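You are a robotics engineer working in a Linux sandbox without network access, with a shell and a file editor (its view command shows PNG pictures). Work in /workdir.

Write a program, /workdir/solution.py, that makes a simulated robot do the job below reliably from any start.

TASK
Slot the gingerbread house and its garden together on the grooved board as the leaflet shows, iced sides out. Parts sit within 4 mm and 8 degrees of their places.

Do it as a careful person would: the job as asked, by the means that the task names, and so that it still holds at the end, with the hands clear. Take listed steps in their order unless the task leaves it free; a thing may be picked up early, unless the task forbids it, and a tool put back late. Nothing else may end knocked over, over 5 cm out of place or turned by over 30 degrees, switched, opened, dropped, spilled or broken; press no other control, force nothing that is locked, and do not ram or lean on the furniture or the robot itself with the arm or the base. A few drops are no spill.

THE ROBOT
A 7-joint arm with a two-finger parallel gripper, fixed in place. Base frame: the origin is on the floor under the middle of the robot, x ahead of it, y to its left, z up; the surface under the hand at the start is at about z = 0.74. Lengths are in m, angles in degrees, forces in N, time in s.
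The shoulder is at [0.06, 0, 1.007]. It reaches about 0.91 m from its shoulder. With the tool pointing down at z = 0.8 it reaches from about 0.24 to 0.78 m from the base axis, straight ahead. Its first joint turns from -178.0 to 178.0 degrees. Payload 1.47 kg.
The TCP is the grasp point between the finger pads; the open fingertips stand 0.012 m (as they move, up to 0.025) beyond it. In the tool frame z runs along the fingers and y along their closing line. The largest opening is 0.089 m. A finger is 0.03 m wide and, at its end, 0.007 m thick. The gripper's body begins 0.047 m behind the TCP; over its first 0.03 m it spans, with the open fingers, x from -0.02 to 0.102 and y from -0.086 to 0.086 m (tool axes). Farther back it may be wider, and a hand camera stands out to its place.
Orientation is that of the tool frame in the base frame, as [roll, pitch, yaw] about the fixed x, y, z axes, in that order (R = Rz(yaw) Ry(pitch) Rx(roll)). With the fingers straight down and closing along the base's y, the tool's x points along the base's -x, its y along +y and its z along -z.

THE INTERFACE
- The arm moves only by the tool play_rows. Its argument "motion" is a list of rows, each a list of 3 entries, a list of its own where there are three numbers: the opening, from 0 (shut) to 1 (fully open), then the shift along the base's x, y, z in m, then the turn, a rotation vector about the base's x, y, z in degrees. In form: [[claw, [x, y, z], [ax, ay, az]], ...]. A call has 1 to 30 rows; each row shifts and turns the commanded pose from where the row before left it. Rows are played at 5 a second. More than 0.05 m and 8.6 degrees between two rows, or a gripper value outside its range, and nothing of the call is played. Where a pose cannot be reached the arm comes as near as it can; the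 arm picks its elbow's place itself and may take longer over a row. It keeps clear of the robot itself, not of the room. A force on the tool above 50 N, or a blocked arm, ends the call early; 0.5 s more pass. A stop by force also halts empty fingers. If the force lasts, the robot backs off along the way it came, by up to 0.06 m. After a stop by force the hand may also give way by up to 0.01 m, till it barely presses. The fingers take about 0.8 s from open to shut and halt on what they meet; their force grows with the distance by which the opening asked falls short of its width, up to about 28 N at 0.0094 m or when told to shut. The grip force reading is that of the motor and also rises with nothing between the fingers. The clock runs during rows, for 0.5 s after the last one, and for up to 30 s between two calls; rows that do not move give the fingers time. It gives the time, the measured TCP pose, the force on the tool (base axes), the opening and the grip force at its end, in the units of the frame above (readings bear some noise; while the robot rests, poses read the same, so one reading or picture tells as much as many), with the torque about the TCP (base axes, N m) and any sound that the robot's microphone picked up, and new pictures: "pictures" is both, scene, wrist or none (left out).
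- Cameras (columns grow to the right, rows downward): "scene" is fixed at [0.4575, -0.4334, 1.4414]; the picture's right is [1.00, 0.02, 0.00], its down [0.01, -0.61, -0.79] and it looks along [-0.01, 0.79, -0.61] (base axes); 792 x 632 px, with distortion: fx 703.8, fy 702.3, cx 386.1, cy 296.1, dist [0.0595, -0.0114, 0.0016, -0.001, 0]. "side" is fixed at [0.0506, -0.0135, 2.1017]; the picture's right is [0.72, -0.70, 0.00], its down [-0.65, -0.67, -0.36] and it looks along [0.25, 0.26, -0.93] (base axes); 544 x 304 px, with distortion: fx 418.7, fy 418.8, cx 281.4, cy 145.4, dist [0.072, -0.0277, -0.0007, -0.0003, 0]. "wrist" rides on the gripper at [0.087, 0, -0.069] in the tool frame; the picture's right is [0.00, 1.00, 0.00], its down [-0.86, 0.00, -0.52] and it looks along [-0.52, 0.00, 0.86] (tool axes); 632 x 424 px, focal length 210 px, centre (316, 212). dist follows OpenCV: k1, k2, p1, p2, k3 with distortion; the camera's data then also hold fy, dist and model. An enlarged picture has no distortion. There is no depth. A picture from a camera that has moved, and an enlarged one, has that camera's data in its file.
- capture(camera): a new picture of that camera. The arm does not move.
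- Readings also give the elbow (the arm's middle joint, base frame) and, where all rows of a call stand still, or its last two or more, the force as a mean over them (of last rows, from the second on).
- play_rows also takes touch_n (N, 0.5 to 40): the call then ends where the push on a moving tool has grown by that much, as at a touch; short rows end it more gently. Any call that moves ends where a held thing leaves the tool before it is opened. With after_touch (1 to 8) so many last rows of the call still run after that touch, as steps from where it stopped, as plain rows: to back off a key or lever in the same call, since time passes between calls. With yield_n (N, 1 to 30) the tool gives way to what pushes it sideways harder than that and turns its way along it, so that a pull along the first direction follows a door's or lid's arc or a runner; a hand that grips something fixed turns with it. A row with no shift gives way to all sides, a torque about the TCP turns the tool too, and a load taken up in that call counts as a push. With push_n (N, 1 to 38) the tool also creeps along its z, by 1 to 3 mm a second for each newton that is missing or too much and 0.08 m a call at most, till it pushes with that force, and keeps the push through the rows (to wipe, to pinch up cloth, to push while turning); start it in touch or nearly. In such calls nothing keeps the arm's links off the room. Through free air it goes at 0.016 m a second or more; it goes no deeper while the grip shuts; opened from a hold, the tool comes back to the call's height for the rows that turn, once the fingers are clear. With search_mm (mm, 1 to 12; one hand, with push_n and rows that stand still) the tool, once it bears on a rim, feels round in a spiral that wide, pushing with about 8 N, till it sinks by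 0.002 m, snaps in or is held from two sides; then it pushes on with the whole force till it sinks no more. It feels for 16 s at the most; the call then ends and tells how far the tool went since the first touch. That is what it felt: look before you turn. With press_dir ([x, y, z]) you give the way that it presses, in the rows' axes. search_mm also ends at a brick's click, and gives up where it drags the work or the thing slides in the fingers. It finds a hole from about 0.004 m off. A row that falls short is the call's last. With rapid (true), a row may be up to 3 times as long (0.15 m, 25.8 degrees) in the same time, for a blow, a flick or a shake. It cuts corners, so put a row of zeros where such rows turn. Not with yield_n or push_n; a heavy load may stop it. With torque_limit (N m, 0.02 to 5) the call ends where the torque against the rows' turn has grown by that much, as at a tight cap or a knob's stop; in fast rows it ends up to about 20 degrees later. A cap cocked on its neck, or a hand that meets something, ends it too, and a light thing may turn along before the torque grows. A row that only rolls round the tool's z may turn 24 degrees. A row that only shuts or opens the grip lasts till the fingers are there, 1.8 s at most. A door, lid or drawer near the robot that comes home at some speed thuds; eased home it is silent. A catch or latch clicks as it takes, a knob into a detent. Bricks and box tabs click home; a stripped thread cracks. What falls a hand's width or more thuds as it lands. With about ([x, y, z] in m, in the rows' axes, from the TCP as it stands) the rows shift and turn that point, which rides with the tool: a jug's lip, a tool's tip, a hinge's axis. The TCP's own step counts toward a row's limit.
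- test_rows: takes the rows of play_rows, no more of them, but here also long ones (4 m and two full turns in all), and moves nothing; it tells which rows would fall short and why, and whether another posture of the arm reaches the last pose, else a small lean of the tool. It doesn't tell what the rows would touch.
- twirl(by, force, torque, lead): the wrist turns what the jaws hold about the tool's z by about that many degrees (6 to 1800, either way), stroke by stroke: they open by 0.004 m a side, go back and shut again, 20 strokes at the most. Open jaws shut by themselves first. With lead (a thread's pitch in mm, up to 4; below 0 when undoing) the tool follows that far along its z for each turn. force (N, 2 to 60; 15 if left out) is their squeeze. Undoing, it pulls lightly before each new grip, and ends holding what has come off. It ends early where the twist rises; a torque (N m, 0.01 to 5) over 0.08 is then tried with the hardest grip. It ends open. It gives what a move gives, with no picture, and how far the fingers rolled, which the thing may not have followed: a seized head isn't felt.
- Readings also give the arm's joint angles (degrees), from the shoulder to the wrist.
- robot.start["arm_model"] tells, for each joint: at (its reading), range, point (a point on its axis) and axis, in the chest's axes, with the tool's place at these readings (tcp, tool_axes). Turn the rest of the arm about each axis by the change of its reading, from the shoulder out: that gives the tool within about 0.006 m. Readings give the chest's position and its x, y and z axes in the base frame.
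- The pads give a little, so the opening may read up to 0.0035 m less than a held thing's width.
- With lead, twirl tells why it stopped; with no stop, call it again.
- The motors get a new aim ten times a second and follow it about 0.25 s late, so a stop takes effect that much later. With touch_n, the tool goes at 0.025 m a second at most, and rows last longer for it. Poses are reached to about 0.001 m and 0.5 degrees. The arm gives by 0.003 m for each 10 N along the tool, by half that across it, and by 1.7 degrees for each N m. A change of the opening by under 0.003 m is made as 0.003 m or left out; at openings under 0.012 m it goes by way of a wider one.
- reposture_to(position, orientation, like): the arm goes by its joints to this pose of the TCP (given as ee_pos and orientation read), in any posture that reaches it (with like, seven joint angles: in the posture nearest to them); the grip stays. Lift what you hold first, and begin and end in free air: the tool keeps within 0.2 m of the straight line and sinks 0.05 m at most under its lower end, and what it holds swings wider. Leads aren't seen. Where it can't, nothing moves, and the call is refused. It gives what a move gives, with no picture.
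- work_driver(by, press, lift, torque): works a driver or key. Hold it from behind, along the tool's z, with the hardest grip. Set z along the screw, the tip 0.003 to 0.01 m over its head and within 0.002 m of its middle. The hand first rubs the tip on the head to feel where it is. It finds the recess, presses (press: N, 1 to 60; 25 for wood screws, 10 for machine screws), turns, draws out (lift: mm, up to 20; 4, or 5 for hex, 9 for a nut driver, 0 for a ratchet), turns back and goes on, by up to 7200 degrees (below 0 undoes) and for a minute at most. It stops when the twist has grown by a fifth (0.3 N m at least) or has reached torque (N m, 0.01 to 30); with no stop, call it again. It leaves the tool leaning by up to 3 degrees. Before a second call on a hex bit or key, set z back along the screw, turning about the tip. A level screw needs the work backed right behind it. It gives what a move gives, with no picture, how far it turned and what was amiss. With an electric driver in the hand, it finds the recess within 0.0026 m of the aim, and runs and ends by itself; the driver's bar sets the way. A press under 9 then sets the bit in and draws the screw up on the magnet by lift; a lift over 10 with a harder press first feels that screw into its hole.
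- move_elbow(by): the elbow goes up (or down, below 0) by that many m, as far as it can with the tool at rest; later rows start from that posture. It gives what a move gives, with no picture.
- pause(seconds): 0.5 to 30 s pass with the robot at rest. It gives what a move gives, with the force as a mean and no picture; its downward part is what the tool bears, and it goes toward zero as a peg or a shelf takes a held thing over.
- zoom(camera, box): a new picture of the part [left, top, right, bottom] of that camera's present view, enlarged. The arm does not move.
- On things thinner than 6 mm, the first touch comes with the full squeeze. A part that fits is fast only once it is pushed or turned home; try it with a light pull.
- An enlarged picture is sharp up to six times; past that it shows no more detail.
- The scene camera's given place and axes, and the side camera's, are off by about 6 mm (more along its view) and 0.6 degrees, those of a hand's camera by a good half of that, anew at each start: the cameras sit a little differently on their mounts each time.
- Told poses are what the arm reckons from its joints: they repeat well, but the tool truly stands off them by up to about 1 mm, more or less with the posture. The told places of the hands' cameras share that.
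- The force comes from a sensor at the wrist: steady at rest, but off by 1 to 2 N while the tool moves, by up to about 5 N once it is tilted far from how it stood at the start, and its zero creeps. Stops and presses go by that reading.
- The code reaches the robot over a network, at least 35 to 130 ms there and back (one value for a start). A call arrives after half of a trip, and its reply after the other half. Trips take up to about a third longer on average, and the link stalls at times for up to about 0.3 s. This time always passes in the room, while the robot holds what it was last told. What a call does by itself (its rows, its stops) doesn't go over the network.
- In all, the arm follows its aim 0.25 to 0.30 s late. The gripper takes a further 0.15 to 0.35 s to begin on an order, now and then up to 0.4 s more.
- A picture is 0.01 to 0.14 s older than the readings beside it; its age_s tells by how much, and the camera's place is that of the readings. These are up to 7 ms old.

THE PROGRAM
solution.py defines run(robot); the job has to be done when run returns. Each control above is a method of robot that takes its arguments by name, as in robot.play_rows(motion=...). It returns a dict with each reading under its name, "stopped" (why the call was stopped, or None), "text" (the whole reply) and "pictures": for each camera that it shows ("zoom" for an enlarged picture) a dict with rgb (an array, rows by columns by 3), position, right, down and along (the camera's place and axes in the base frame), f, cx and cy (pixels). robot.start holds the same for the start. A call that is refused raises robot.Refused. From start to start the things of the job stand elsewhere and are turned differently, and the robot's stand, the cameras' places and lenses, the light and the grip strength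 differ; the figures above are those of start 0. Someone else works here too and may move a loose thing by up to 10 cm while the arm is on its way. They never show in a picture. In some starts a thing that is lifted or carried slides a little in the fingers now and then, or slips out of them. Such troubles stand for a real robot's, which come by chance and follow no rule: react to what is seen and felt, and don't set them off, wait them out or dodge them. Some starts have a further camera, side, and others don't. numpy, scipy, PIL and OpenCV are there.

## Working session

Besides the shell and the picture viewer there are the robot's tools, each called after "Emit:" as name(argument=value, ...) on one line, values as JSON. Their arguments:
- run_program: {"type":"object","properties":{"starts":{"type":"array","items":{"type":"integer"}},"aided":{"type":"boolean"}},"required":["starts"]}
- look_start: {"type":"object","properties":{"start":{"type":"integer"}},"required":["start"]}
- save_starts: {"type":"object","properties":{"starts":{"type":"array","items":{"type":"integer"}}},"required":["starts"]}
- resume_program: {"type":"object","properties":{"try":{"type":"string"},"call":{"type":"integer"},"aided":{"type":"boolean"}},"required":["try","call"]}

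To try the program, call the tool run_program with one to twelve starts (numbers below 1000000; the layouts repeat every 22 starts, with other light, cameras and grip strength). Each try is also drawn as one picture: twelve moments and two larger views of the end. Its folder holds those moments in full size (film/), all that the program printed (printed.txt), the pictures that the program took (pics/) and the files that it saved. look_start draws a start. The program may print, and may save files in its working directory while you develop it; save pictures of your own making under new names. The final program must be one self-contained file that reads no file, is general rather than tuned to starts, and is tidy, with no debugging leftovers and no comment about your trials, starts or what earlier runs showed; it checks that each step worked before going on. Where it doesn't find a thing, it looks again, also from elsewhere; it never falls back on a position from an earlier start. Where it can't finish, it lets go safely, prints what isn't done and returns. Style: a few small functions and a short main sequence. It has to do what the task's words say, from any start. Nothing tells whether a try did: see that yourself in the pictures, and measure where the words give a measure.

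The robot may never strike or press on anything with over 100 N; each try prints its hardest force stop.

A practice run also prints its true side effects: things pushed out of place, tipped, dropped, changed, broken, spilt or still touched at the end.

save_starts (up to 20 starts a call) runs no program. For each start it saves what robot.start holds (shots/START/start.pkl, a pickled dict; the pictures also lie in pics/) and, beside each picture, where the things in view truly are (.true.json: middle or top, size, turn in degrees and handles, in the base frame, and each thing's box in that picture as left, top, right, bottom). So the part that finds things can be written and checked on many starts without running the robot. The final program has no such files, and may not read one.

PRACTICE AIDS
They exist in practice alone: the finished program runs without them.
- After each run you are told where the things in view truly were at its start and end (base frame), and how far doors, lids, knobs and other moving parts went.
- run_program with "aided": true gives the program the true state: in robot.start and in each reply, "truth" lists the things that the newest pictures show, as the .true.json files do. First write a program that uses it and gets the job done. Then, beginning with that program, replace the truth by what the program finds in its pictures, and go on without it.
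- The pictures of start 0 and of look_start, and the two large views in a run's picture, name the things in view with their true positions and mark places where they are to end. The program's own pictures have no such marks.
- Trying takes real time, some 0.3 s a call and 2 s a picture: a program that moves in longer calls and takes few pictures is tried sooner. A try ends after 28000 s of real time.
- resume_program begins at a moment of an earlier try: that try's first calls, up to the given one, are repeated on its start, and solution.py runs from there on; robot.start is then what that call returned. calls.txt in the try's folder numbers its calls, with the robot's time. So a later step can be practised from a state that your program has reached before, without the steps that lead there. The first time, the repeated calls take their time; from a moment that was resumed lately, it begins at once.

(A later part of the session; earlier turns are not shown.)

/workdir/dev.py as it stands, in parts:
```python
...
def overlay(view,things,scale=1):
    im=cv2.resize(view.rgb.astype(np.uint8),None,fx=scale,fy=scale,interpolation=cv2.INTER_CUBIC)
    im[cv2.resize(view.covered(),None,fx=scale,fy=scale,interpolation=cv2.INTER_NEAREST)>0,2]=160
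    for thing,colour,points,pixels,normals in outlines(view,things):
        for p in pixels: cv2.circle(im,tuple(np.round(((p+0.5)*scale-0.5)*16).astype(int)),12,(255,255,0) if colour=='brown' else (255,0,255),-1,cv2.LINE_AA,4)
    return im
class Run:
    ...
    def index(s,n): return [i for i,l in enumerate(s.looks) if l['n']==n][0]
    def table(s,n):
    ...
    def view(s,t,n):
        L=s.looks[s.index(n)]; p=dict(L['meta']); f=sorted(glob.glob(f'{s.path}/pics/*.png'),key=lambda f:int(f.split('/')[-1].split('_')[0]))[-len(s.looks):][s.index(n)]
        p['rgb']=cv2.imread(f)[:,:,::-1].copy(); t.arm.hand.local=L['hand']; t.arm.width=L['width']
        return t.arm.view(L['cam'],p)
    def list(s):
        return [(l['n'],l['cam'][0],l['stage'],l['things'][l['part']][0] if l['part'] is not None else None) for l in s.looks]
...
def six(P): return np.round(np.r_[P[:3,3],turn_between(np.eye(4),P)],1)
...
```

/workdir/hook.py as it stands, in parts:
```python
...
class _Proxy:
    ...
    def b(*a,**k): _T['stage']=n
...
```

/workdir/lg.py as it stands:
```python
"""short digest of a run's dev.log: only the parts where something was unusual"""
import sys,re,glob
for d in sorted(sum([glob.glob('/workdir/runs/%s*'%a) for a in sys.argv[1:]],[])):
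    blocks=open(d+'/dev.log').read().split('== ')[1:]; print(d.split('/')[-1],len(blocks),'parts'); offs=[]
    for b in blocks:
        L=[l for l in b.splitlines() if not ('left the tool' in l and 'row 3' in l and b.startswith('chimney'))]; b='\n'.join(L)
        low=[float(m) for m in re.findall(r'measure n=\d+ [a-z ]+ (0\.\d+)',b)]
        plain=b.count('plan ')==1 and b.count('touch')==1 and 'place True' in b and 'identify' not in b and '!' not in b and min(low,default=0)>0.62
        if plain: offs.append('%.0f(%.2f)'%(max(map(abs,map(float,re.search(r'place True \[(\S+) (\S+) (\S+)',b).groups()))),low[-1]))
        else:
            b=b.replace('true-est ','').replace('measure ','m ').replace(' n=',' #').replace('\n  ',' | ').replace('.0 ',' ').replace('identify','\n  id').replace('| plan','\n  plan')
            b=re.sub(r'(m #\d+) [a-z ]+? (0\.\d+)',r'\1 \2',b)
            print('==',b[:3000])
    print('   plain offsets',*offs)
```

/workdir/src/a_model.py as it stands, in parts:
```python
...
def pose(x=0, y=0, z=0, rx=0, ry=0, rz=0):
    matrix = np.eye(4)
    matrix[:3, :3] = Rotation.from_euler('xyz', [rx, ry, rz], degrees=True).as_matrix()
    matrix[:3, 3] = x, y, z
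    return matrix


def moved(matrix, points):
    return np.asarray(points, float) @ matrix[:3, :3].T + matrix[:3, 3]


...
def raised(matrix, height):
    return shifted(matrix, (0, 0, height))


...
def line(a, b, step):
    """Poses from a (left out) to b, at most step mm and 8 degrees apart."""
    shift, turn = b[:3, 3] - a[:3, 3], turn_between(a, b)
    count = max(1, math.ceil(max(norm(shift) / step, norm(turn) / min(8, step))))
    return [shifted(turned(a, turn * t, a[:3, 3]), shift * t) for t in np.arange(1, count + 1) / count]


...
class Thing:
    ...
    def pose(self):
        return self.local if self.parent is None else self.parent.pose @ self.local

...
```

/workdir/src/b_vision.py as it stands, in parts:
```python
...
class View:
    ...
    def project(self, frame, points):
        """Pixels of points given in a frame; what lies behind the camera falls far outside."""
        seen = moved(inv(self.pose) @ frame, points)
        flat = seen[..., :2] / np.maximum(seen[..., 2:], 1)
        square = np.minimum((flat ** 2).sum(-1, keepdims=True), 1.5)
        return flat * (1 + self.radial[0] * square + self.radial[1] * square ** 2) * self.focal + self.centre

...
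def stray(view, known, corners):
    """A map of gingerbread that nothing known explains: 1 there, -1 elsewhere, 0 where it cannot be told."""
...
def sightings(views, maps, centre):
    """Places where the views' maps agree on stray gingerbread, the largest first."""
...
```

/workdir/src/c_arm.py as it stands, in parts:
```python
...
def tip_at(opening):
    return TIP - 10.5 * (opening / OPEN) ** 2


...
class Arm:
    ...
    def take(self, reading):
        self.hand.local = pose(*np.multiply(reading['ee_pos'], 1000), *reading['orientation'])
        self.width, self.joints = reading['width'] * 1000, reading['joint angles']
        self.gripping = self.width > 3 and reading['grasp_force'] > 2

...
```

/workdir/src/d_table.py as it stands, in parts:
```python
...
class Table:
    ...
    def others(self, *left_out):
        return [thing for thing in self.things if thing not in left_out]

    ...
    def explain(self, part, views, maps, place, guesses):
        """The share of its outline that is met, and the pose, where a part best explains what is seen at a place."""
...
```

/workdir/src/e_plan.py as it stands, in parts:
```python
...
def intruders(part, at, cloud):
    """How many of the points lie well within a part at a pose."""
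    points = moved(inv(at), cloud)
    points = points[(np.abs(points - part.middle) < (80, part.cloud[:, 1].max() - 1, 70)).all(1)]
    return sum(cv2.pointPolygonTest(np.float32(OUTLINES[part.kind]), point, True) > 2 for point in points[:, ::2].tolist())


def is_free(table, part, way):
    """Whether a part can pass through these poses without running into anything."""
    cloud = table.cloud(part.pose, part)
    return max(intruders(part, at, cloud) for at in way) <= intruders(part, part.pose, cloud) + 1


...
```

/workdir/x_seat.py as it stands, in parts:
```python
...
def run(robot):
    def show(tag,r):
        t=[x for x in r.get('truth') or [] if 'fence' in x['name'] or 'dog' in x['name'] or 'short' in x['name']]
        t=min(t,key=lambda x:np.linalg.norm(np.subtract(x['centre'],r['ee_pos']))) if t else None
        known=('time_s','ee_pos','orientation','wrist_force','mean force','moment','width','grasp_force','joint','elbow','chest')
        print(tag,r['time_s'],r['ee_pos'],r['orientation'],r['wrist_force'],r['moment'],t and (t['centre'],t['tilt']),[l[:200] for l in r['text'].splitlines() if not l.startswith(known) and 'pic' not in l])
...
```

Emit:
run_program(starts=[0,2,4,5,6,8], aided=true)

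```text
start 0: the program ran to its end; ended at 656 s after 293 calls; force stops 0; side effects: none; picture: runs/032_start0/film.png
truly, at the start (base frame, m): grooved board middle [0.391, 0.315, 0.749], turned -143.0 degrees; gingerbread fence middle [0.159, 0.476, 0.767], turned -26.0 degrees; gingerbread dog middle [0.185, 0.526, 0.778], turned -26.0 degrees; gingerbread wall middle [0.209, 0.577, 0.787], turned -26.0 degrees; gingerbread roof middle [0.234, 0.628, 0.79], turned -26.0 degrees; gingerbread door gable middle [0.259, 0.678, 0.815], turned -26.0 degrees; gingerbread fence middle [0.578, 0.054, 0.767], turned -45.0 degrees; gingerbread short tree middle [0.616, 0.091, 0.781], turned -45.0 degrees; gingerbread tall tree middle [0.654, 0.128, 0.797], turned -45.0 degrees; gingerbread wall middle [0.692, 0.165, 0.787], turned -45.0 degrees; gingerbread roof middle [0.73, 0.202, 0.79], turned -45.0 degrees; gingerbread window gable middle [0.767, 0.24, 0.815], turned -45.0 degrees; gingerbread chimney middle [0.364, 0.514, 0.762], turned -51.0 degrees; cooling rack middle [0.673, 0.147, 0.75], turned -45.0 degrees
truly, at the end (base frame, m): grooved board middle [0.391, 0.315, 0.749], turned -143.0 degrees; gingerbread fence middle [0.428, 0.443, 0.769], turned 37.0 degrees; gingerbread dog middle [0.281, 0.296, 0.78], turned -143.0 degrees; gingerbread wall middle [0.476, 0.348, 0.789], turned 127.0 degrees; gingerbread roof middle [0.469, 0.344, 0.855], turned 127.0 degrees; gingerbread door gable middle [0.417, 0.357, 0.817], turned -143.0 degrees; gingerbread fence middle [0.332, 0.371, 0.769], turned 37.0 degrees; gingerbread short tree middle [0.34, 0.222, 0.783], turned 37.0 degrees; gingerbread tall tree middle [0.34, 0.221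, 0.799], turned 127.0 degrees; gingerbread wall middle [0.41, 0.297, 0.789], turned -53.0 degrees; gingerbread roof middle [0.415, 0.302, 0.855], turned -53.0 degrees; gingerbread window gable middle [0.468, 0.289, 0.817], turned 37.0 degrees; gingerbread chimney middle [0.457, 0.303, 0.901], turned 37.0 degrees

start 2: the program ran to its end; ended at 666 s after 297 calls; force stops 0; side effects: none; picture: runs/032_start2/film.png
truly, at the start (base frame, m): grooved board middle [0.483, 0.265, 0.749], turned 46.0 degrees; gingerbread fence middle [0.268, 0.375, 0.767], turned -28.0 degrees; gingerbread dog middle [0.296, 0.424, 0.778], turned -28.0 degrees; gingerbread wall middle [0.322, 0.474, 0.787], turned -28.0 degrees; gingerbread roof middle [0.349, 0.524, 0.79], turned -28.0 degrees; gingerbread door gable middle [0.376, 0.573, 0.815], turned -28.0 degrees; gingerbread fence middle [0.636, -0.035, 0.767], turned -24.0 degrees; gingerbread short tree middle [0.658, 0.013, 0.781], turned -24.0 degrees; gingerbread tall tree middle [0.68, 0.061, 0.797], turned -24.0 degrees; gingerbread wall middle [0.702, 0.109, 0.787], turned -24.0 degrees; gingerbread roof middle [0.724, 0.158, 0.79], turned -24.0 degrees; gingerbread window gable middle [0.746, 0.206, 0.815], turned -24.0 degrees; gingerbread chimney middle [0.07, 0.47, 0.762], turned 17.0 degrees; cooling rack middle [0.322, 0.474, 0.75], turned -28.0 degrees
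truly, at the end (base frame, m): grooved board middle [0.483, 0.265, 0.749], turned 46.0 degrees; gingerbread fence middle [0.467, 0.134, 0.769], turned -135.0 degrees; gingerbread dog middle [0.589, 0.304, 0.78], turned 46.0 degrees; gingerbread wall middle [0.405, 0.22, 0.789], turned -44.0 degrees; gingerbread roof middle [0.41, 0.225, 0.855], turned -44.0 degrees; gingerbread door gable middle [0.464, 0.221, 0.817], turned 46.0 degrees; gingerbread fence middle [0.551, 0.22, 0.769], turned 46.0 degrees; gingerbread short tree middle [0.519, 0.368, 0.783], turned 46.0 degrees; gingerbread tall tree middle [0.519, 0.369, 0.799], turned 136.0 degrees; gingerbread wall middle [0.463, 0.281, 0.789], turned 136.0 degrees; gingerbread roof middle [0.456, 0.276, 0.855], turned 136.0 degrees; gingerbread window gable middle [0.403, 0.28, 0.817], turned -134.0 degrees; gingerbread chimney middle [0.416, 0.267, 0.902], turned 46.0 degrees; cooling rack middle [0.322, 0.474, 0.75], turned -29.0 degrees

start 4: the program ran to its end; ended at 550 s after 243 calls; force stops 0; side effects: none; picture: runs/032_start4/film.png
truly, at the start (base frame, m): grooved board middle [0.457, 0.459, 0.749], turned 42.0 degrees; gingerbread fence middle [0.183, 0.477, 0.767], turned -30.0 degrees; gingerbread dog middle [0.211, 0.525, 0.778], turned -30.0 degrees; gingerbread wall middle [0.238, 0.575, 0.787], turned -30.0 degrees; gingerbread roof middle [0.266, 0.624, 0.79], turned -30.0 degrees; gingerbread door gable middle [0.293, 0.673, 0.815], turned -30.0 degrees; gingerbread fence middle [0.561, 0.11, 0.767], turned -38.0 degrees; gingerbread short tree middle [0.594, 0.152, 0.781], turned -38.0 degrees; gingerbread tall tree middle [0.626, 0.194, 0.797], turned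 -38.0 degrees; gingerbread wall middle [0.659, 0.236, 0.787], turned -38.0 degrees; gingerbread roof middle [0.691, 0.278, 0.79], turned -38.0 degrees; gingerbread window gable middle [0.724, 0.32, 0.815], turned -38.0 degrees; gingerbread chimney middle [0.439, 0.703, 0.762], turned 179.0 degrees; cooling rack middle [0.238, 0.575, 0.75], turned -30.0 degrees
truly, at the end (base frame, m): grooved board middle [0.457, 0.459, 0.749], turned 42.0 degrees; gingerbread fence middle [0.183, 0.477, 0.767], turned -30.0 degrees; gingerbread dog middle [0.211, 0.525, 0.778], turned -30.0 degrees; gingerbread wall middle [0.377, 0.419, 0.789], turned -48.0 degrees; gingerbread roof middle [0.383, 0.424, 0.855], turned -48.0 degrees; gingerbread door gable middle [0.436, 0.416, 0.817], turned 42.0 degrees; gingerbread fence middle [0.559, 0.107, 0.767], turned -38.0 degrees; gingerbread short tree middle [0.5, 0.558, 0.783], turned 42.0 degrees; gingerbread tall tree middle [0.618, 0.184, 0.797], turned -38.0 degrees; gingerbread wall middle [0.439, 0.475, 0.789], turned 132.0 degrees; gingerbread roof middle [0.433, 0.471, 0.855], turned 132.0 degrees; gingerbread window gable middle [0.38, 0.479, 0.817], turned -138.0 degrees; gingerbread chimney middle [0.391, 0.466, 0.901], turned 42.0 degrees; cooling rack middle [0.238, 0.575, 0.75], turned -30.0 degrees
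Looking for the wall: it slipped out of the fingers.
Stopped: there is no way to take the tall tree. Not in place: tall tree, fence, fence, dog.

start 5: the program ran to its end; ended at 725 s after 326 calls; force stops 0; side effects: none; picture: runs/032_start5/film.png
truly, at the start (base frame, m): grooved board middle [0.469, 0.28, 0.749], turned 72.0 degrees; gingerbread fence middle [0.15, 0.355, 0.767], turned -48.0 degrees; gingerbread dog middle [0.192, 0.392, 0.778], turned -48.0 degrees; gingerbread wall middle [0.233, 0.431, 0.787], turned -48.0 degrees; gingerbread roof middle [0.275, 0.469, 0.79], turned -48.0 degrees; gingerbread door gable middle [0.316, 0.507, 0.815], turned -48.0 degrees; gingerbread fence middle [0.63, -0.028, 0.767], turned -56.0 degrees; gingerbread short tree middle [0.674, 0.001, 0.781], turned -56.0 degrees; gingerbread tall tree middle [0.718, 0.031, 0.797], turned -56.0 degrees; gingerbread wall middle [0.762, 0.06, 0.787], turned -56.0 degrees; gingerbread roof middle [0.806, 0.09, 0.79], turned -56.0 degrees; gingerbread window gable middle [0.85, 0.119, 0.815], turned -56.0 degrees; gingerbread chimney middle [0.375, 0.611, 0.762], turned 46.0 degrees; cooling rack middle [0.233, 0.431, 0.75], turned -48.0 degrees; leaflet middle [0.749, 0.449, 0.873], turned -43.0 degrees
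truly, at the end (base frame, m): grooved board middle [0.468, 0.279, 0.749], turned 72.0 degrees; gingerbread fence middle [0.512, 0.154, 0.769], turned 72.0 degrees; gingerbread dog middle [0.192, 0.392, 0.778], turned -48.0 degrees; gingerbread wall middle [0.418, 0.205, 0.789], turned -18.0 degrees; gingerbread roof middle [0.421, 0.212, 0.855], turned -18.0 degrees; gingerbread door gable middle [0.471, 0.231, 0.817], turned 72.0 degrees; gingerbread fence middle [0.591, 0.12, 0.759], turned -80.0 degrees; gingerbread short tree middle [0.455, 0.387, 0.783], turned -108.0 degrees; gingerbread tall tree middle [0.454, 0.388, 0.799], turned 162.0 degrees; gingerbread wall middle [0.444, 0.285, 0.789], turned 162.0 degrees; gingerbread roof middle [0.441, 0.277, 0.855], turned 162.0 degrees; gingerbread window gable middle [0.391, 0.257, 0.817], turned -108.0 degrees; gingerbread chimney middle [0.408, 0.252, 0.901], turned 72.0 degrees; cooling rack middle [0.233, 0.431, 0.75], turned -48.0 degrees
Looking for the fence: it slipped out of the fingers.
Stopped: the fence was not found again. Not in place: dog.

start 6: the program ran to its end; ended at 1299 s after 530 calls; force stops 0; side effects: none; picture: runs/032_start6/film.png
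truly, at the start (base frame, m): grooved board middle [0.436, 0.378, 0.749], turned 155.0 degrees; gingerbread fence middle [0.112, 0.5, 0.767], turned -56.0 degrees; gingerbread dog middle [0.159, 0.53, 0.778], turned -56.0 degrees; gingerbread wall middle [0.206, 0.562, 0.787], turned -56.0 degrees; gingerbread roof middle [0.253, 0.593, 0.79], turned -56.0 degrees; gingerbread door gable middle [0.3, 0.624, 0.815], turned -56.0 degrees; gingerbread fence middle [0.536, 0.063, 0.767], turned -47.0 degrees; gingerbread short tree middle [0.574, 0.1, 0.781], turned -47.0 degrees; gingerbread tall tree middle [0.613, 0.136, 0.797], turned -47.0 degrees; gingerbread wall middle [0.651, 0.173, 0.787], turned -47.0 degrees; gingerbread roof middle [0.69, 0.209, 0.79], turned -47.0 degrees; gingerbread window gable middle [0.729, 0.245, 0.815], turned -47.0 degrees; gingerbread chimney middle [0.123, 0.713, 0.762], turned -93.0 degrees; cooling rack middle [0.632, 0.154, 0.75], turned -47.0 degrees
truly, at the end (base frame, m): grooved board middle [0.436, 0.378, 0.749], turned 155.0 degrees; gingerbread fence middle [0.455, 0.458, 0.769], turned 155.0 degrees; gingerbread dog middle [0.364, 0.466, 0.78], turned 156.0 degrees; gingerbread wall middle [0.505, 0.319, 0.789], turned 65.0 degrees; gingerbread roof middle [0.497, 0.322, 0.855], turned 65.0 degrees; gingerbread door gable middle [0.484, 0.375, 0.817], turned 155.0 degrees; gingerbread fence middle [0.565, 0.406, 0.769], turned 155.0 degrees; gingerbread short tree middle [0.328, 0.378, 0.783], turned 155.0 degrees; gingerbread tall tree middle [0.328, 0.378, 0.799], turned 65.0 degrees; gingerbread wall middle [0.428, 0.354, 0.789], turned -115.0 degrees; gingerbread roof middle [0.435, 0.351, 0.855], turned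 -115.0 degrees; gingerbread window gable middle [0.448, 0.299, 0.817], turned -25.0 degrees; gingerbread chimney middle [0.456, 0.314, 0.901], turned 155.0 degrees; cooling rack middle [0.206, 0.562, 0.75], turned -56.0 degrees; cooling rack middle [0.632, 0.154, 0.75], turned -47.0 degrees
Looking for the roof: it slipped out of the fingers.
Looking for the chimney: it slipped out of the fingers.
Looking for the tall tree: it slipped out of the fingers.
Looking for the tall tree: it could not be gripped.
Looking for the tall tree: it could not be gripped.
Looking for the tall tree: it could not be gripped.
Looking for the tall tree: it slipped out of the fingers.

start 8: the program ran to its end; ended at 644 s after 288 calls; force stops 0; side effects: none; picture: runs/032_start8/film.png
truly, at the start (base frame, m): grooved board middle [0.459, -0.229, 0.749], turned 76.0 degrees; gingerbread fence middle [0.309, 0.103, 0.767], turned -84.0 degrees; gingerbread dog middle [0.365, 0.108, 0.778], turned -84.0 degrees; gingerbread wall middle [0.421, 0.115, 0.787], turned -84.0 degrees; gingerbread roof middle [0.476, 0.121, 0.79], turned -84.0 degrees; gingerbread door gable middle [0.532, 0.126, 0.815], turned -84.0 degrees; gingerbread fence middle [0.331, -0.574, 0.767], turned -78.0 degrees; gingerbread short tree middle [0.382, -0.563, 0.781], turned -78.0 degrees; gingerbread tall tree middle [0.434, -0.551, 0.797], turned -78.0 degrees; gingerbread wall middle [0.486, -0.54, 0.787], turned -78.0 degrees; gingerbread roof middle [0.538, -0.529, 0.79], turned -78.0 degrees; gingerbread window gable middle [0.589, -0.517, 0.815], turned -78.0 degrees; gingerbread chimney middle [0.642, 0.102, 0.762], turned 101.0 degrees; cooling rack middle [0.46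, -0.546, 0.75], turned -78.0 degrees
truly, at the end (base frame, m): grooved board middle [0.459, -0.229, 0.749], turned 76.0 degrees; gingerbread fence middle [0.511, -0.35, 0.769], turned 76.0 degrees; gingerbread dog middle [0.532, -0.142, 0.78], turned 77.0 degrees; gingerbread wall middle [0.415, -0.308, 0.789], turned -14.0 degrees; gingerbread roof middle [0.417, -0.301, 0.855], turned -14.0 degrees; gingerbread door gable middle [0.465, -0.277, 0.817], turned 76.0 degrees; gingerbread fence middle [0.54, -0.235, 0.769], turned -104.0 degrees; gingerbread short tree middle [0.439, -0.124, 0.783], turned -103.0 degrees; gingerbread tall tree middle [0.439, -0.124, 0.799], turned -13.0 degrees; gingerbread wall middle [0.435, -0.227, 0.789], turned 166.0 degrees; gingerbread roof middle [0.433, -0.235, 0.855], turned 166.0 degrees; gingerbread window gable middle [0.384, -0.258, 0.817], turned -104.0 degrees; gingerbread chimney middle [0.401, -0.262, 0.901], turned 76.0 degrees; cooling rack middle [0.421, 0.115, 0.75], turned -84.0 degrees
```

```bash
cd /workdir; python3 - <<'EOF'
s=open('lg.py').read()
s=s.replace("min(low,default=0)>0.62","min(low,default=0)>0.48 and low[-1]>0.72").replace("L=[l for l in b.splitlines() if not (","L=[l for l in b.splitlines() if not ('REPOSTURE' in l or l.startswith('  > ') or ")
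s=s.replace("'left the tool' in l and 'row 3' in l and b.startswith('chimney'))]","'left the tool' in l and 'row 3' in l and b.startswith('chimney'))]")
open('lg.py','w').write(s)
EOF
python3 lg.py 032 | cut -c1-700; grep -h -A1 REPOSTURE runs/032*/dev.log | tr -d '\n' | cut -c1-1500
```

```text
032_start0 12 parts
   plain offsets 0(0.93) 1(0.95) 1(0.92) 1(0.98) 2(0.95) 2(0.92) 2(0.93) 1(0.97) 1(0.87) 1(0.95) 1(0.94) 2(0.91)
032_start2 12 parts
== dog #264 
  plan F0 > board 0 depth 12 | m #267 0.64 [1.8 -1.3 0.0] yaw -0 tilt 0 | held #270 w 5.2/7 | m #272 0.78 [0.6 -0.5 0.1] yaw 0 tilt 0 | touch #275 [-0.5 0.5 7.6 0.3 0.1 0.0] | pressed [1.1 0 7.5 0.3 -0.3 0.1] | touch #279 [-3.5 0.5 0.9 -0 0.1 0.1] | m #289 0.83 [-0.8 -0.3 1.4] yaw 0 tilt 0 | in place True [-0.1 0.6 -0.9 -0.2 -0.6 0.1] | review #297 12
   plain offsets 1(0.91) 0(0.98) 1(0.94) 1(0.96) 2(0.96) 2(0.93) 1(0.93) 1(0.96) 2(0.86) 1(0.94) 1(0.95)
032_start4 9 parts
== wall #81 
  plan F0 > board 0 depth 100 | m #84 0.88 [0.5 0.5 0.0] yaw -0 tilt 0 | held #87 w 6.1/7 |  ! 88 stopped in row 11: the held thing left the tool; the commanded pose is now the measured on ['heard: thud'] t 194.4 | iced 0.081 | 
  id #105 wall True 0.93 [623 230 782] [641 254 755] normal [0.39 0.51 0.77] [0.2 0.5 0.4] yaw -0 tilt 51 | review #105 4 | m #113 0.28 [0.2 -7.5 0.0] yaw -0 tilt 11 | 
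  id #129 tall tree True 0.88 [621 188 797] [627 195 749] normal [0.60 0.78 0.20] [-0.2 0.4 0.2] yaw -0 tilt 11 
  plan F51 > board 10 depth 100 | m #132 0.92 [0.1 0.5 0.5] yaw -0 tilt 51 | held #135 w 6.1/7 | m #137 0.86 [-0.4 -0.6 -2.7] yaw 0 tilt 3 | touch #142 [0.4 -0 0.1 -0 -0.4 -0.0] | m #152 0.97 [0.1 -0 1.5] yaw -0 tilt 0 | in place True [0 0.6 -1.3 0.5 0 0.1]
== tall tree #242 | no plan
   plain offsets 1(0.89) 1(0.97) 1(0.95) 1(0.98) 1(0.88) 2(0.88) 2(0.97)
032_start5 11 parts
== window gable #15 
  plan F41 > board 40 depth 12 | m #18 0.90 [0.7 -0.4 -0.5] yaw 0 tilt 0 | held #21 w 6.0/7 | m #23 0.88 [0.9 0.6 -3.2] yaw 0 tilt 1 | touch #26 [-1 0.6 3.9 0 0.1 -0.2] | pressed [-1.6 0.8 3.5 0.1 0.3 -0.1] | touch #30 [-1 0 4.3 -0 -0.2 -0.0] | pressed [-2.9 0.2 3.2 -0.1 0.6 0.2] | touch #34 [0.6 -0.5 2.9 0.1 0.3 0.3] | pressed [0.8 -0.3 2.7 0.1 0.3 -0.1] | touch #38 [0.7 1 3.1 -0.1 -0.1 -0.1] | pressed [0.4 1.1 2.6 -0 0.2 -0.1] | touch #42 [0.2 -1.1 3.1 -0.1 -0.1 0.0] | pressed [-0.3 -1.1 2.6 -0.1 0.2 -0.1] | touch #46 [0.3 -0.1 3.2 0.2 -0.2 0.5] | pressed [-0.5 0 2.7 0.3 0.2 0.5] | m #58 0.96 [0.5 0 0.8] yaw -1 tilt 0 | in place True [1 -0.1 -1.2 0 0 0.5]
== door gable #58 
  plan F0 > board 0 depth 12 | m #61 0.81 [-0.1 0.3 -0.5] yaw -0 tilt 0 | held #64 w 5.6/7 | m #67 0.87 [-0.5 0 -14.0] yaw 0 tilt 0 | touch #70 [0.5 0.4 14.5 0.3 -0.2 -0.2] | pressed [1.1 -0.4 14.6 0.4 -0.2 -0.1] | touch #74 [-0.1 0.5 14.8 0.1 -0.3 -0.1] | pressed [-0.3 0.3 14.7 0.4 0 -0.2] | touch #78 [-0.4 1.5 15.8 0.1 0.9 0.1] | pressed [1.1 0.1 14.6 -0 0.1 0.3] | touch #82 [-0.9 2.1 14.7 -0.1 0 0.1] | pressed [-0.3 2.2 14.4 0.3 0.1 0.0] | touch #86 [-0.7 1.3 15.1 0.8 0.2 0.1] | pressed [0.1 0.4 14.5 0.7 0.1 0.1] | touch #90 [-0.7 -0.4 14.7 -0.3 0.1 0.1] | pressed [-0.5 -0.7 14.7 0.1 0.1 0.0]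 | m #102 0.88 [-0.4 -0.2 1.2] yaw -0 tilt 0 | in place True [1.2 0.1 -1.6 0.2 -0.1 0.3]
== fence #285 
  plan F10 > board 11 depth 12 | m #288 0.54 [-2.1 -0 0.0] yaw -0 tilt 0 | held #291 w 6.0/7 |  ! 292 stopped in row 12: the held thing left the tool; the commanded pose is now the measured on [] t 661.4 | m #317 0.05 [24.7 -59.8 -72.9] yaw 163 tilt 0 | m #325 0.01 [-121.2 -0.2 0.2] yaw -0 tilt 0
   plain offsets 1(0.96) 1(0.96) 2(0.97) 1(0.90) 2(0.93) 1(0.95) 2(0.88) 2(0.93)
032_start6 12 parts
== roof #107 
  plan F0 > board 14 depth 10 | m #110 0.90 [0.4 0.2 -0.5] yaw 1 tilt 0 | held #113 w 5.9/7 |  ! 114 stopped in row 9: the held thing left the tool; the commanded pose is now the measured one ['heard: thud'] t 267.3 | iced -0.080 | 
  id #131 roof True 0.91 [282 565 792] [290 570 831] normal [0.81 0.54 -0.23] [0.2 -0.1 -0.6] yaw -179 tilt 14 | review #131 2 
  plan F13 > board 14 depth 10 | m #134 0.94 [0.2 -0.5 -0.6] yaw -179 tilt 14 | held #137 w 5.9/7 | m #140 0.89 [-0.7 -0.5 -0.3] yaw -180 tilt 14 | touch #143 [-0.6 0.2 1.3 0.2 0.3 0.1] | m #155 0.94 [-0.1 -0.5 -0.5] yaw 0 tilt 45 | in place True [0.6 0.6 -0.6 0.4 0.1 -0.0]
== chimney #180 
  plan F10 > board 10 depth 10 | m #183 0.52 [-0.5 0 0.2] yaw -0 tilt 0 | held #186 w 22.9/24 |  ! 187 stopped in row 16: the held thing left the tool; the commanded pose is now the measured on ['heard: thud'] t 449.1 | 
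  id #204 chimney True 0.93 [294 466 764] [275 458 760] normal [-0.34 0.91 -0.21] [0.3 0.2 0.1] yaw -179 tilt 78 | review #204 4 
  plan F40 > board 40 depth 10 | m #207 0.75 [0.4 -0.2 0.2] yaw -179 tilt 78 | held #210 w 22.9/24 | m #212 0.73 [0.7 0.2 0.6] yaw 180 tilt 0 | no touch #215 [-0.3 0.4 -1.9 0 0.1 0.0] | m #225 0.91 [0.9 0.8 -0.6] yaw 180 tilt 0 | in place True [0.6 0.2 -1.3 1.6 2.7 -179.7]
== short tree #225 
  plan F30 > board 30 depth 12 | m #228 0.63 [-0.7 -0 0.0] yaw -0 tilt 0 | held #231 w 5.3/7 | m #234 0.88 [-0.8 0 -11.4] yaw -0 tilt 1 | touch #237 [0.6 0.3 11.5 0 0.1 -0.1] | pressed [0.5 -0.5 11.2 -0.1 -0.3 -0.0] | touch #241 [0.4 0.4 11.6 0.3 -0.3 0.1] | pressed [0.5 0.3 11.4 0.1 -0.3 0.1] | touch #245 [1.7 1 11.6 0 0.3 0.0] | pressed [2 0.9 11.2 0.2 -0.3 -0.1] | touch #249 [0.3 1.6 11.5 -0.1 0.1 -0.0] | pressed [0.3 1.4 11.3 0.1 -0.2 0.3] | touch #253 [0.6 -0.5 11.6 0.3 0.1 0.2] | pressed [0.4 -1 11.4 0.1 -0.2 0.2] | touch #257 [0.2 1.4 11.6 0.5 0 -0.3] | pressed [0.4 0.5 11.3 0.2 -0.1 -0.4] | m #269 0.95 [0.3 -0.7 1.5] yaw 0 tilt 0 | in place True [-0.6 1.2 -1.4 -0 0.3 -0.2]
== tall tree #269 
  plan F0 > board 0 depth 67 | m #272 0.75 [-1.4 0.2 0.0] yaw -0 tilt 0 | held #275 w 5.5/7 |  ! 276 stopped in row 14: the held thing left the tool; the commanded pose is now the measured on ['heard: thud'] t 650.9 | 
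  id #293 tall tree True 0.84 [463 147 748] [504 121 744] normal [0.03 0.08 1.00] [-0.3 -0.1 -0.2] yaw -0 tilt 90 | review #293 8 
  plan E6 > None 5 depth 0 | m #297 0.80 [-0.5 -0 -0.3] yaw -0 tilt 90 | reach #300 False [0.6 0.4 -6.4] | 
  id #318 tall tree True 0.82 [462 147 744] [504 121 743] normal [-0.03 -0.02 -1.00] [0.5 0.3 -0.3] yaw 179 tilt 90 | review #318 5 
  plan E19 > rack 65 depth 12 | m #321 0.76 [0.7 0.1 -0.4] yaw 179 tilt 90 | reach #324 False [-2.3 0.1 -4.5] | 
  id #342 tall tree True 0.80 [462 147 745] [504 121 743] normal [0.03 0.02 1.00] [-0.5 -0.3 -0.5] yaw -1 tilt 90 | review #342 5 
  plan E19 > rack 65 depth 12 | m #345 0.77 [-0.5 -0.3 -0.5] yaw -1 tilt 90 | reach #348 False [-1.6 0.6 -4.2] | 
  id #366 tall tree True 0.77 [462 147 744] [504 120 744] normal [-0.03 -0.03 -1.00] [0.6 1.3 -0.5] yaw 179 tilt 90 | review #366 5 
  plan E45 > rack 40 depth 12 | m #369 0.88 [0.2 1.3 -0.7] yaw 180 tilt 90 | reach #372 True [2.6 -0.5 -2.3] | held #374 w 47.3/52 | m #378 0.86 [-0.4 -3.4 0.6] yaw 178 tilt 6 | touch #381 [0.1 -0.5 10.8 0.3 -0.1 -0.1] | pressed [0.4 0.9 10.7 0.8 -0.1 -0.1] | 
  id #403 tall tree True 0.89 [602 134 766] [569 102 763] normal [-0.00 0.02 -1.00] [0.5 0.7 0.4] yaw 180 tilt 90 | review #403 2 
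  plan E34 > rack 50 depth 12 | m #406 0.75 [0.7 0.3 0.1] yaw 180 tilt 90 | reach #409 True [-1.8 -0.2 1.8] | held #411 w 47.3/52 | m #414 0.54 [-1 -1.6 4.5] yaw 179 tilt 6 | no touch #417 [-0.4 0.1 -2.2 0.7 -0 0.2] | m #427 0.89 [0.7 0.9 -0.3] yaw -180 tilt 0 | in place False [-48 417.6 -1.4 -0.1 0.1 67.8] 
  plan F10 > board 10 depth 67 | m #430 0.79 [-2.4 0.7 -0.2] yaw 180 tilt 0 | held #433 w 5.5/7 | m #435 0.93 [-3.6 0.2 -0.1] yaw 180 tilt 0 | touch #439 [-1.1 -0.3 32.7 0 0.4 -0.1] | touch #442 [-3.8 -0.2 32.6 0.3 0.8 -0.1] | touch #445 [1.6 0.2 0.1 0.3 0.7 -0.1] | m #455 0.80 [0.1 0.1 0.4] yaw -180 tilt 0 | in place True [0 0 -0.2 -0.1 -0.2 -0.5]
   plain offsets 1(0.90) 1(0.77) 1(0.95) 1(0.94) 1(0.90) 2(0.94) 2(0.92) 0(0.88)
032_start8 12 parts
== short tree #172 
  plan F30 > board 30 depth 12 | m #175 0.47 [0.1 0.2 -0.0] yaw -0 tilt 0 | held #178 w 5.8/7 | m #180 0.89 [-0.8 -0.2 -0.1] yaw 1 tilt 0 | touch #183 [-0.5 0.1 -0.5 0.1 -0.1 0.1] | m #193 0.93 [-0.4 -0 0.5] yaw 1 tilt 0 | in place True [0.4 -0.3 -0.7 -0.1 -0.2 179.4]
   plain offsets 2(0.96) 2(0.87) 1(0.96) 1(0.97) 1(0.92) 2(0.88) 2(0.85) 1(0.95) 1(0.96) 1(0.96) 2(0.86)
  REPOSTURE [-84 50 138 139 -34 79 32]  > [33 2 5 96 -0 82 -0]--  REPOSTURE [-102 42 144 145 -27 67 24]  > [29 2 6 96 0 82 -0]--  REPOSTURE [-94 44 138 145 -34 63 28]  > [33 2 4 96 -0 82 0]
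```

```bash
cd /workdir && cat > t_v.py <<'EOF'
from dev import *
r=Run('032_start4'); n=r.looks[-1]['n']; t,_=r.table(n); part=[x for x in t.things if x.name=='tall tree'][0]
print(part.pose.round(2),part.parent,part.slack, is_free(t,part,line(part.pose,raised(part.pose,150),4)))
cloud=t.cloud(part.pose,part); print([intruders(part,raised(part.pose,h),cloud) for h in range(0,100,4)])
for x in t.things:
    if x.name=='rack': print(six(inv(x.pose)@part.pose))
r=Run('032_start5'); L=r.looks; i=[k for k,l in enumerate(L) if l['n']>292][0]
t,part=r.table(L[i]['n']); views=[r.view(t,x['n']) for x in L[i:i+8]]
tr=[x for x in L[i+3]['truth'] if x['name'].endswith('fence')]; print(tr); c=np.array(min(tr,key=lambda x:x['centre'][2])['centre'])*1e3
known=[x for x in t.others(part) if not x.grooves]; maps=[stray(v,known,t.corners) for v in views]
print(list(sightings(views[:4],maps[:4],c)),list(sightings(views[4:],maps[4:],c)))
for place in itertools.islice(sightings(views[:4],maps[:4],c),3):
    sh,P=t.explain(part,views[:4],maps[:4],place,[part.pose]); print(sh,moved(P,part.middle),P[:3,1])
ims=[]
for v,m in zip(views[:4],maps):
    p=v.project(np.eye(4),c).astype(int); x0,y0=np.clip(p-50,0,v.size-100)
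    ims.append(cv2.resize(v.rgb[y0:y0+100,x0:x0+100].astype(np.uint8),None,fx=3,fy=3))
    ims.append(cv2.resize(np.dstack([((m[y0:y0+100,x0:x0+100]+1)*127).astype(np.uint8)]*3),None,fx=3,fy=3))
im=np.vstack([np.hstack(ims[0::2]),np.hstack(ims[1::2])]); cv2.imwrite('pics/v.png',im[:,:,::-1])
EOF
python3 t_v.py
```

```text
[[  0.79   0.6   -0.12 626.59]
 [ -0.61   0.78  -0.16 195.36]
 [ -0.01   0.2    0.98 748.66]
 [  0.     0.     0.     1.  ]] None (0.3, 0.3, 0.3, 0.3, 0.3, 0.3) False
[4, 8, 4, 0, 0, 0, 0, 0, 0, 0, 0, 0, 0, 0, 0, 0, 0, 0, 0, 0, 0, 0, 0, 0, 0]
[ -0.5 -20.7   0.7  11.3   0.3   0.1]
[ 525.8 -137.3    0.7   11.3   -0.5   -7.9]
[{'name': 'gingerbread fence', 'centre': [0.512, 0.154, 0.769], 'size': [0.064, 0.007, 0.038], 'yaw': 72.0, 'tilt': 0, 'foot_top_z': [0.75, 0.788]}, {'name': 'gingerbread fence', 'centre': [0.591, 0.12, 0.759], 'size': [0.064, 0.007, 0.038], 'yaw': -80.0, 'tilt': 0, 'foot_top_z': [0.74, 0.778]}]
[array([591., 120., 746.])] [array([591., 114., 758.])]
0 [591.98165267 121.44951896 754.34731573] [-0.98152827 -0.18728111 -0.03909022]
```

View /workdir/pics/v.png

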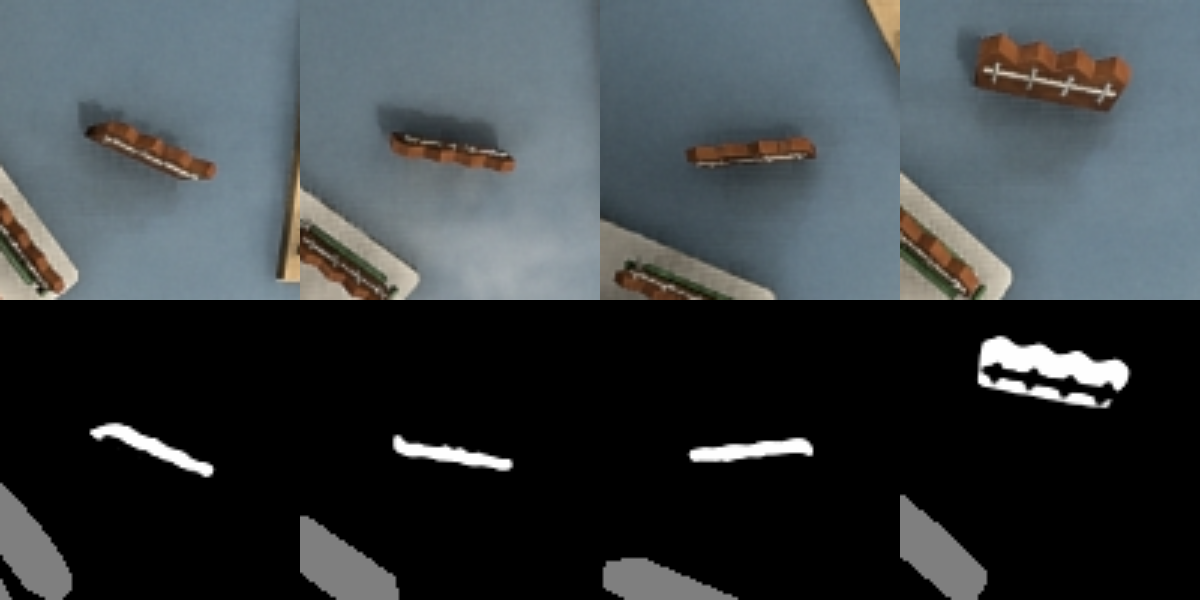

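```bash
cd /workdir && cat > t_v.py <<'EOF'
from dev import *
r=Run('032_start6'); ims=[]
for n in (297,321,345,369):
    t,part=r.table(n); v=r.view(t,n); im=overlay(v,t.things,2)
    c=[c for c in r.calls if c[0]==n+2][0]; T=pose(*np.array(c[3]['ee_pos'])*1e3,*c[3]['orientation']); w=c[3]['width']*1e3
    tr=[x for x in r.looks[r.index(n)]['truth'] if x['name'].endswith('tall tree')][0]
    tips=moved(T,[(x,y,tip_at(w)) for y in (-w/2,w/2) for x in (-15,15)])
    print(n,c[3]['stopped'] and c[3]['stopped'][:30],w,c[3]['wrist_force'],c[3]['moment'],moved(inv(part.pose),tips).round(1).tolist(),tips[:,2].round(1),tr['centre'],tr['foot_top_z'])
    for s in (-1,1):
        q=(v.project(T,np.array([(x,s*y,tip_at(w)) for x,y in ((-15,w/2),(15,w/2),(15,w/2+7),(-15,w/2+7))]))*2).astype(np.int32); cv2.polylines(im,[q],True,(0,255,0),1)
    p=(v.project(part.pose,part.middle)*2).astype(int); x0,y0=np.clip(p-200,0,v.size*2-400); ims.append(im[y0:y0+400,x0:x0+400])
cv2.imwrite('pics/v.png',np.hstack(ims)[:,:,::-1])
EOF
python3 t_v.py
```

```text
297 stopped in row 11: the force o 64.0 [-0.1, -0.7, 1.4] [0.05, -0.02, -0.03] [[31.6, 2.8, 26.8], [31.6, 5.5, 56.6], [-32.4, 2.9, 26.7], [-32.4, 5.6, 56.6]] [748.9 751.1 743.5 745.8] [0.463, 0.147, 0.743] [0.739, 0.746]
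321 stopped in row 14: the force o 64.0 [-0.4, -0.9, 1.5] [0.07, -0.01, -0.02] [[-32.1, -11.4, 16.5], [-32.0, -1.1, 44.7], [31.9, -11.4, 16.3], [32.0, -1.1, 44.4]] [755.4 745.4 753.2 743.2] [0.463, 0.147, 0.743] [0.739, 0.746]
345 stopped in row 13: the force o 64.0 [-0.4, -0.6, 1.2] [0.09, -0.03, 0.0] [[32.1, 11.0, 16.2], [32.1, 0.7, 44.4], [-31.9, 11.1, 16.1], [-31.9, 0.8, 44.3]] [754.8 745.  752.7 742.9] [0.463, 0.147, 0.743] [0.739, 0.746]
369 stopped in row 16: the force o 64.0 [-0.7, -0.1, 1.3] [0.06, 0.0, 0.0] [[32.6, 0.5, 32.8], [32.6, -20.7, 11.5], [-31.4, 0.6, 32.6], [-31.4, -20.6, 11.4]] [742.2 763.2 745.  766. ] [0.463, 0.147, 0.743] [0.739, 0.746]
```

View /workdir/pics/v.png

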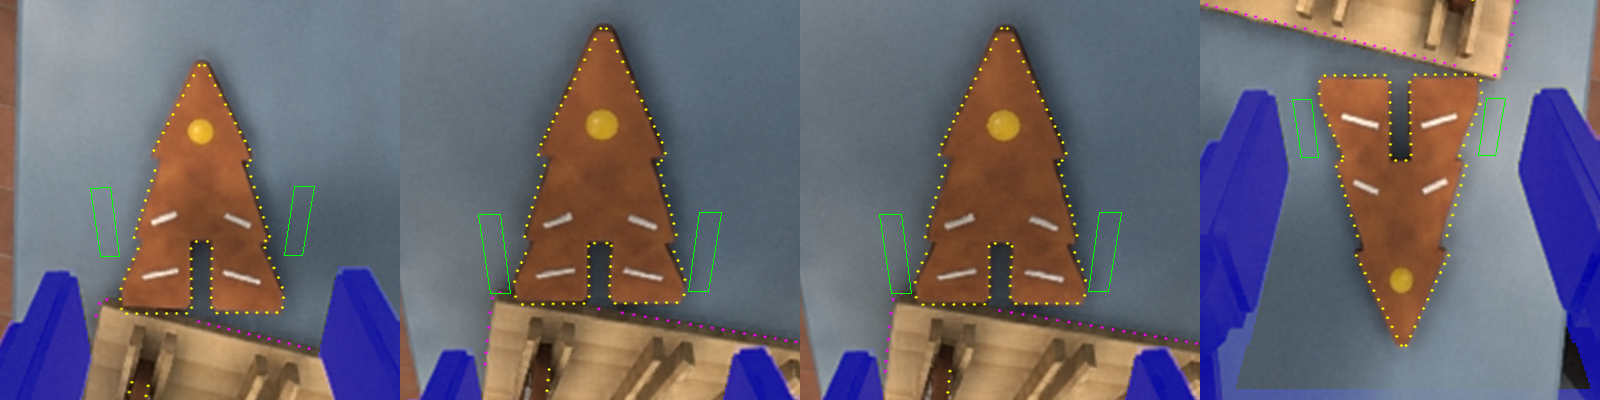

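```bash
cd /workdir && cat > t_v.py <<'EOF'
from dev import *
import re
for d in sorted(glob.glob('runs/02*')+glob.glob('runs/03*')):
    try: r=Run(d[5:])
    except Exception as e: continue
    for c in r.calls:
        k=c[2]
        if c[1]=='play_rows' and k.get('touch_n')==3 and c[3]['stopped']:
            T=pose(*np.array(c[3]['ee_pos'])*1e3,*c[3]['orientation']); w=c[3]['width']*1e3
            tips=moved(T,[(x,y,tip_at(w)) for y in (-w/2-7,-w/2,w/2,w/2+7) for x in (-15,15)])
            print(d[5:],c[0],'w %.0f tilt %.0f low %.1f'%(w,math.degrees(math.acos(-T[2,2])),tips[:,2].min()),c[3]['wrist_force'][2],end=' | ')
EOF
python3 t_v.py
```

```text
025_start0 64 w 88 tilt 43 low 740.1 1.7 | 025_start0 87 w 9 tilt 0 low 752.7 1.1 | 025_start0 110 w 87 tilt 19 low 740.4 2.3 | 025_start0 134 w 87 tilt 28 low 740.5 2.0 | 025_start0 159 w 87 tilt 19 low 740.4 1.7 | 025_start0 180 w 10 tilt 0 low 748.9 1.2 | 025_start0 203 w 87 tilt 28 low 740.4 1.4 | 025_start0 227 w 87 tilt 38 low 740.4 2.0 | 025_start0 317 w 87 tilt 45 low 740.2 2.8 | 025_start0 431 w 9 tilt 0 low 748.7 2.0 | 025_start0 475 w 9 tilt 0 low 748.7 1.7 | 025_start0 519 w 9 tilt 0 low 748.9 1.9 | 025_start0 539 w 9 tilt 0 low 748.5 1.9 | 029_start0 230 w 89 tilt 3 low 740.3 1.3 | 029_start0 255 w 89 tilt 35 low 740.5 2.0 | 030_start2 72 w 88 tilt 29 low 740.0 0.6 | 031_start5 294 w 9 tilt 0 low 788.4 -0.1 | 032_start6 299 w 64 tilt 6 low 743.0 1.4 | 032_start6 323 w 64 tilt 20 low 743.0 1.5 | 032_start6 347 w 64 tilt 19 low 742.7 1.2 | 032_start6 371 w 64 tilt 45 low 741.9 1.3 | 
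```

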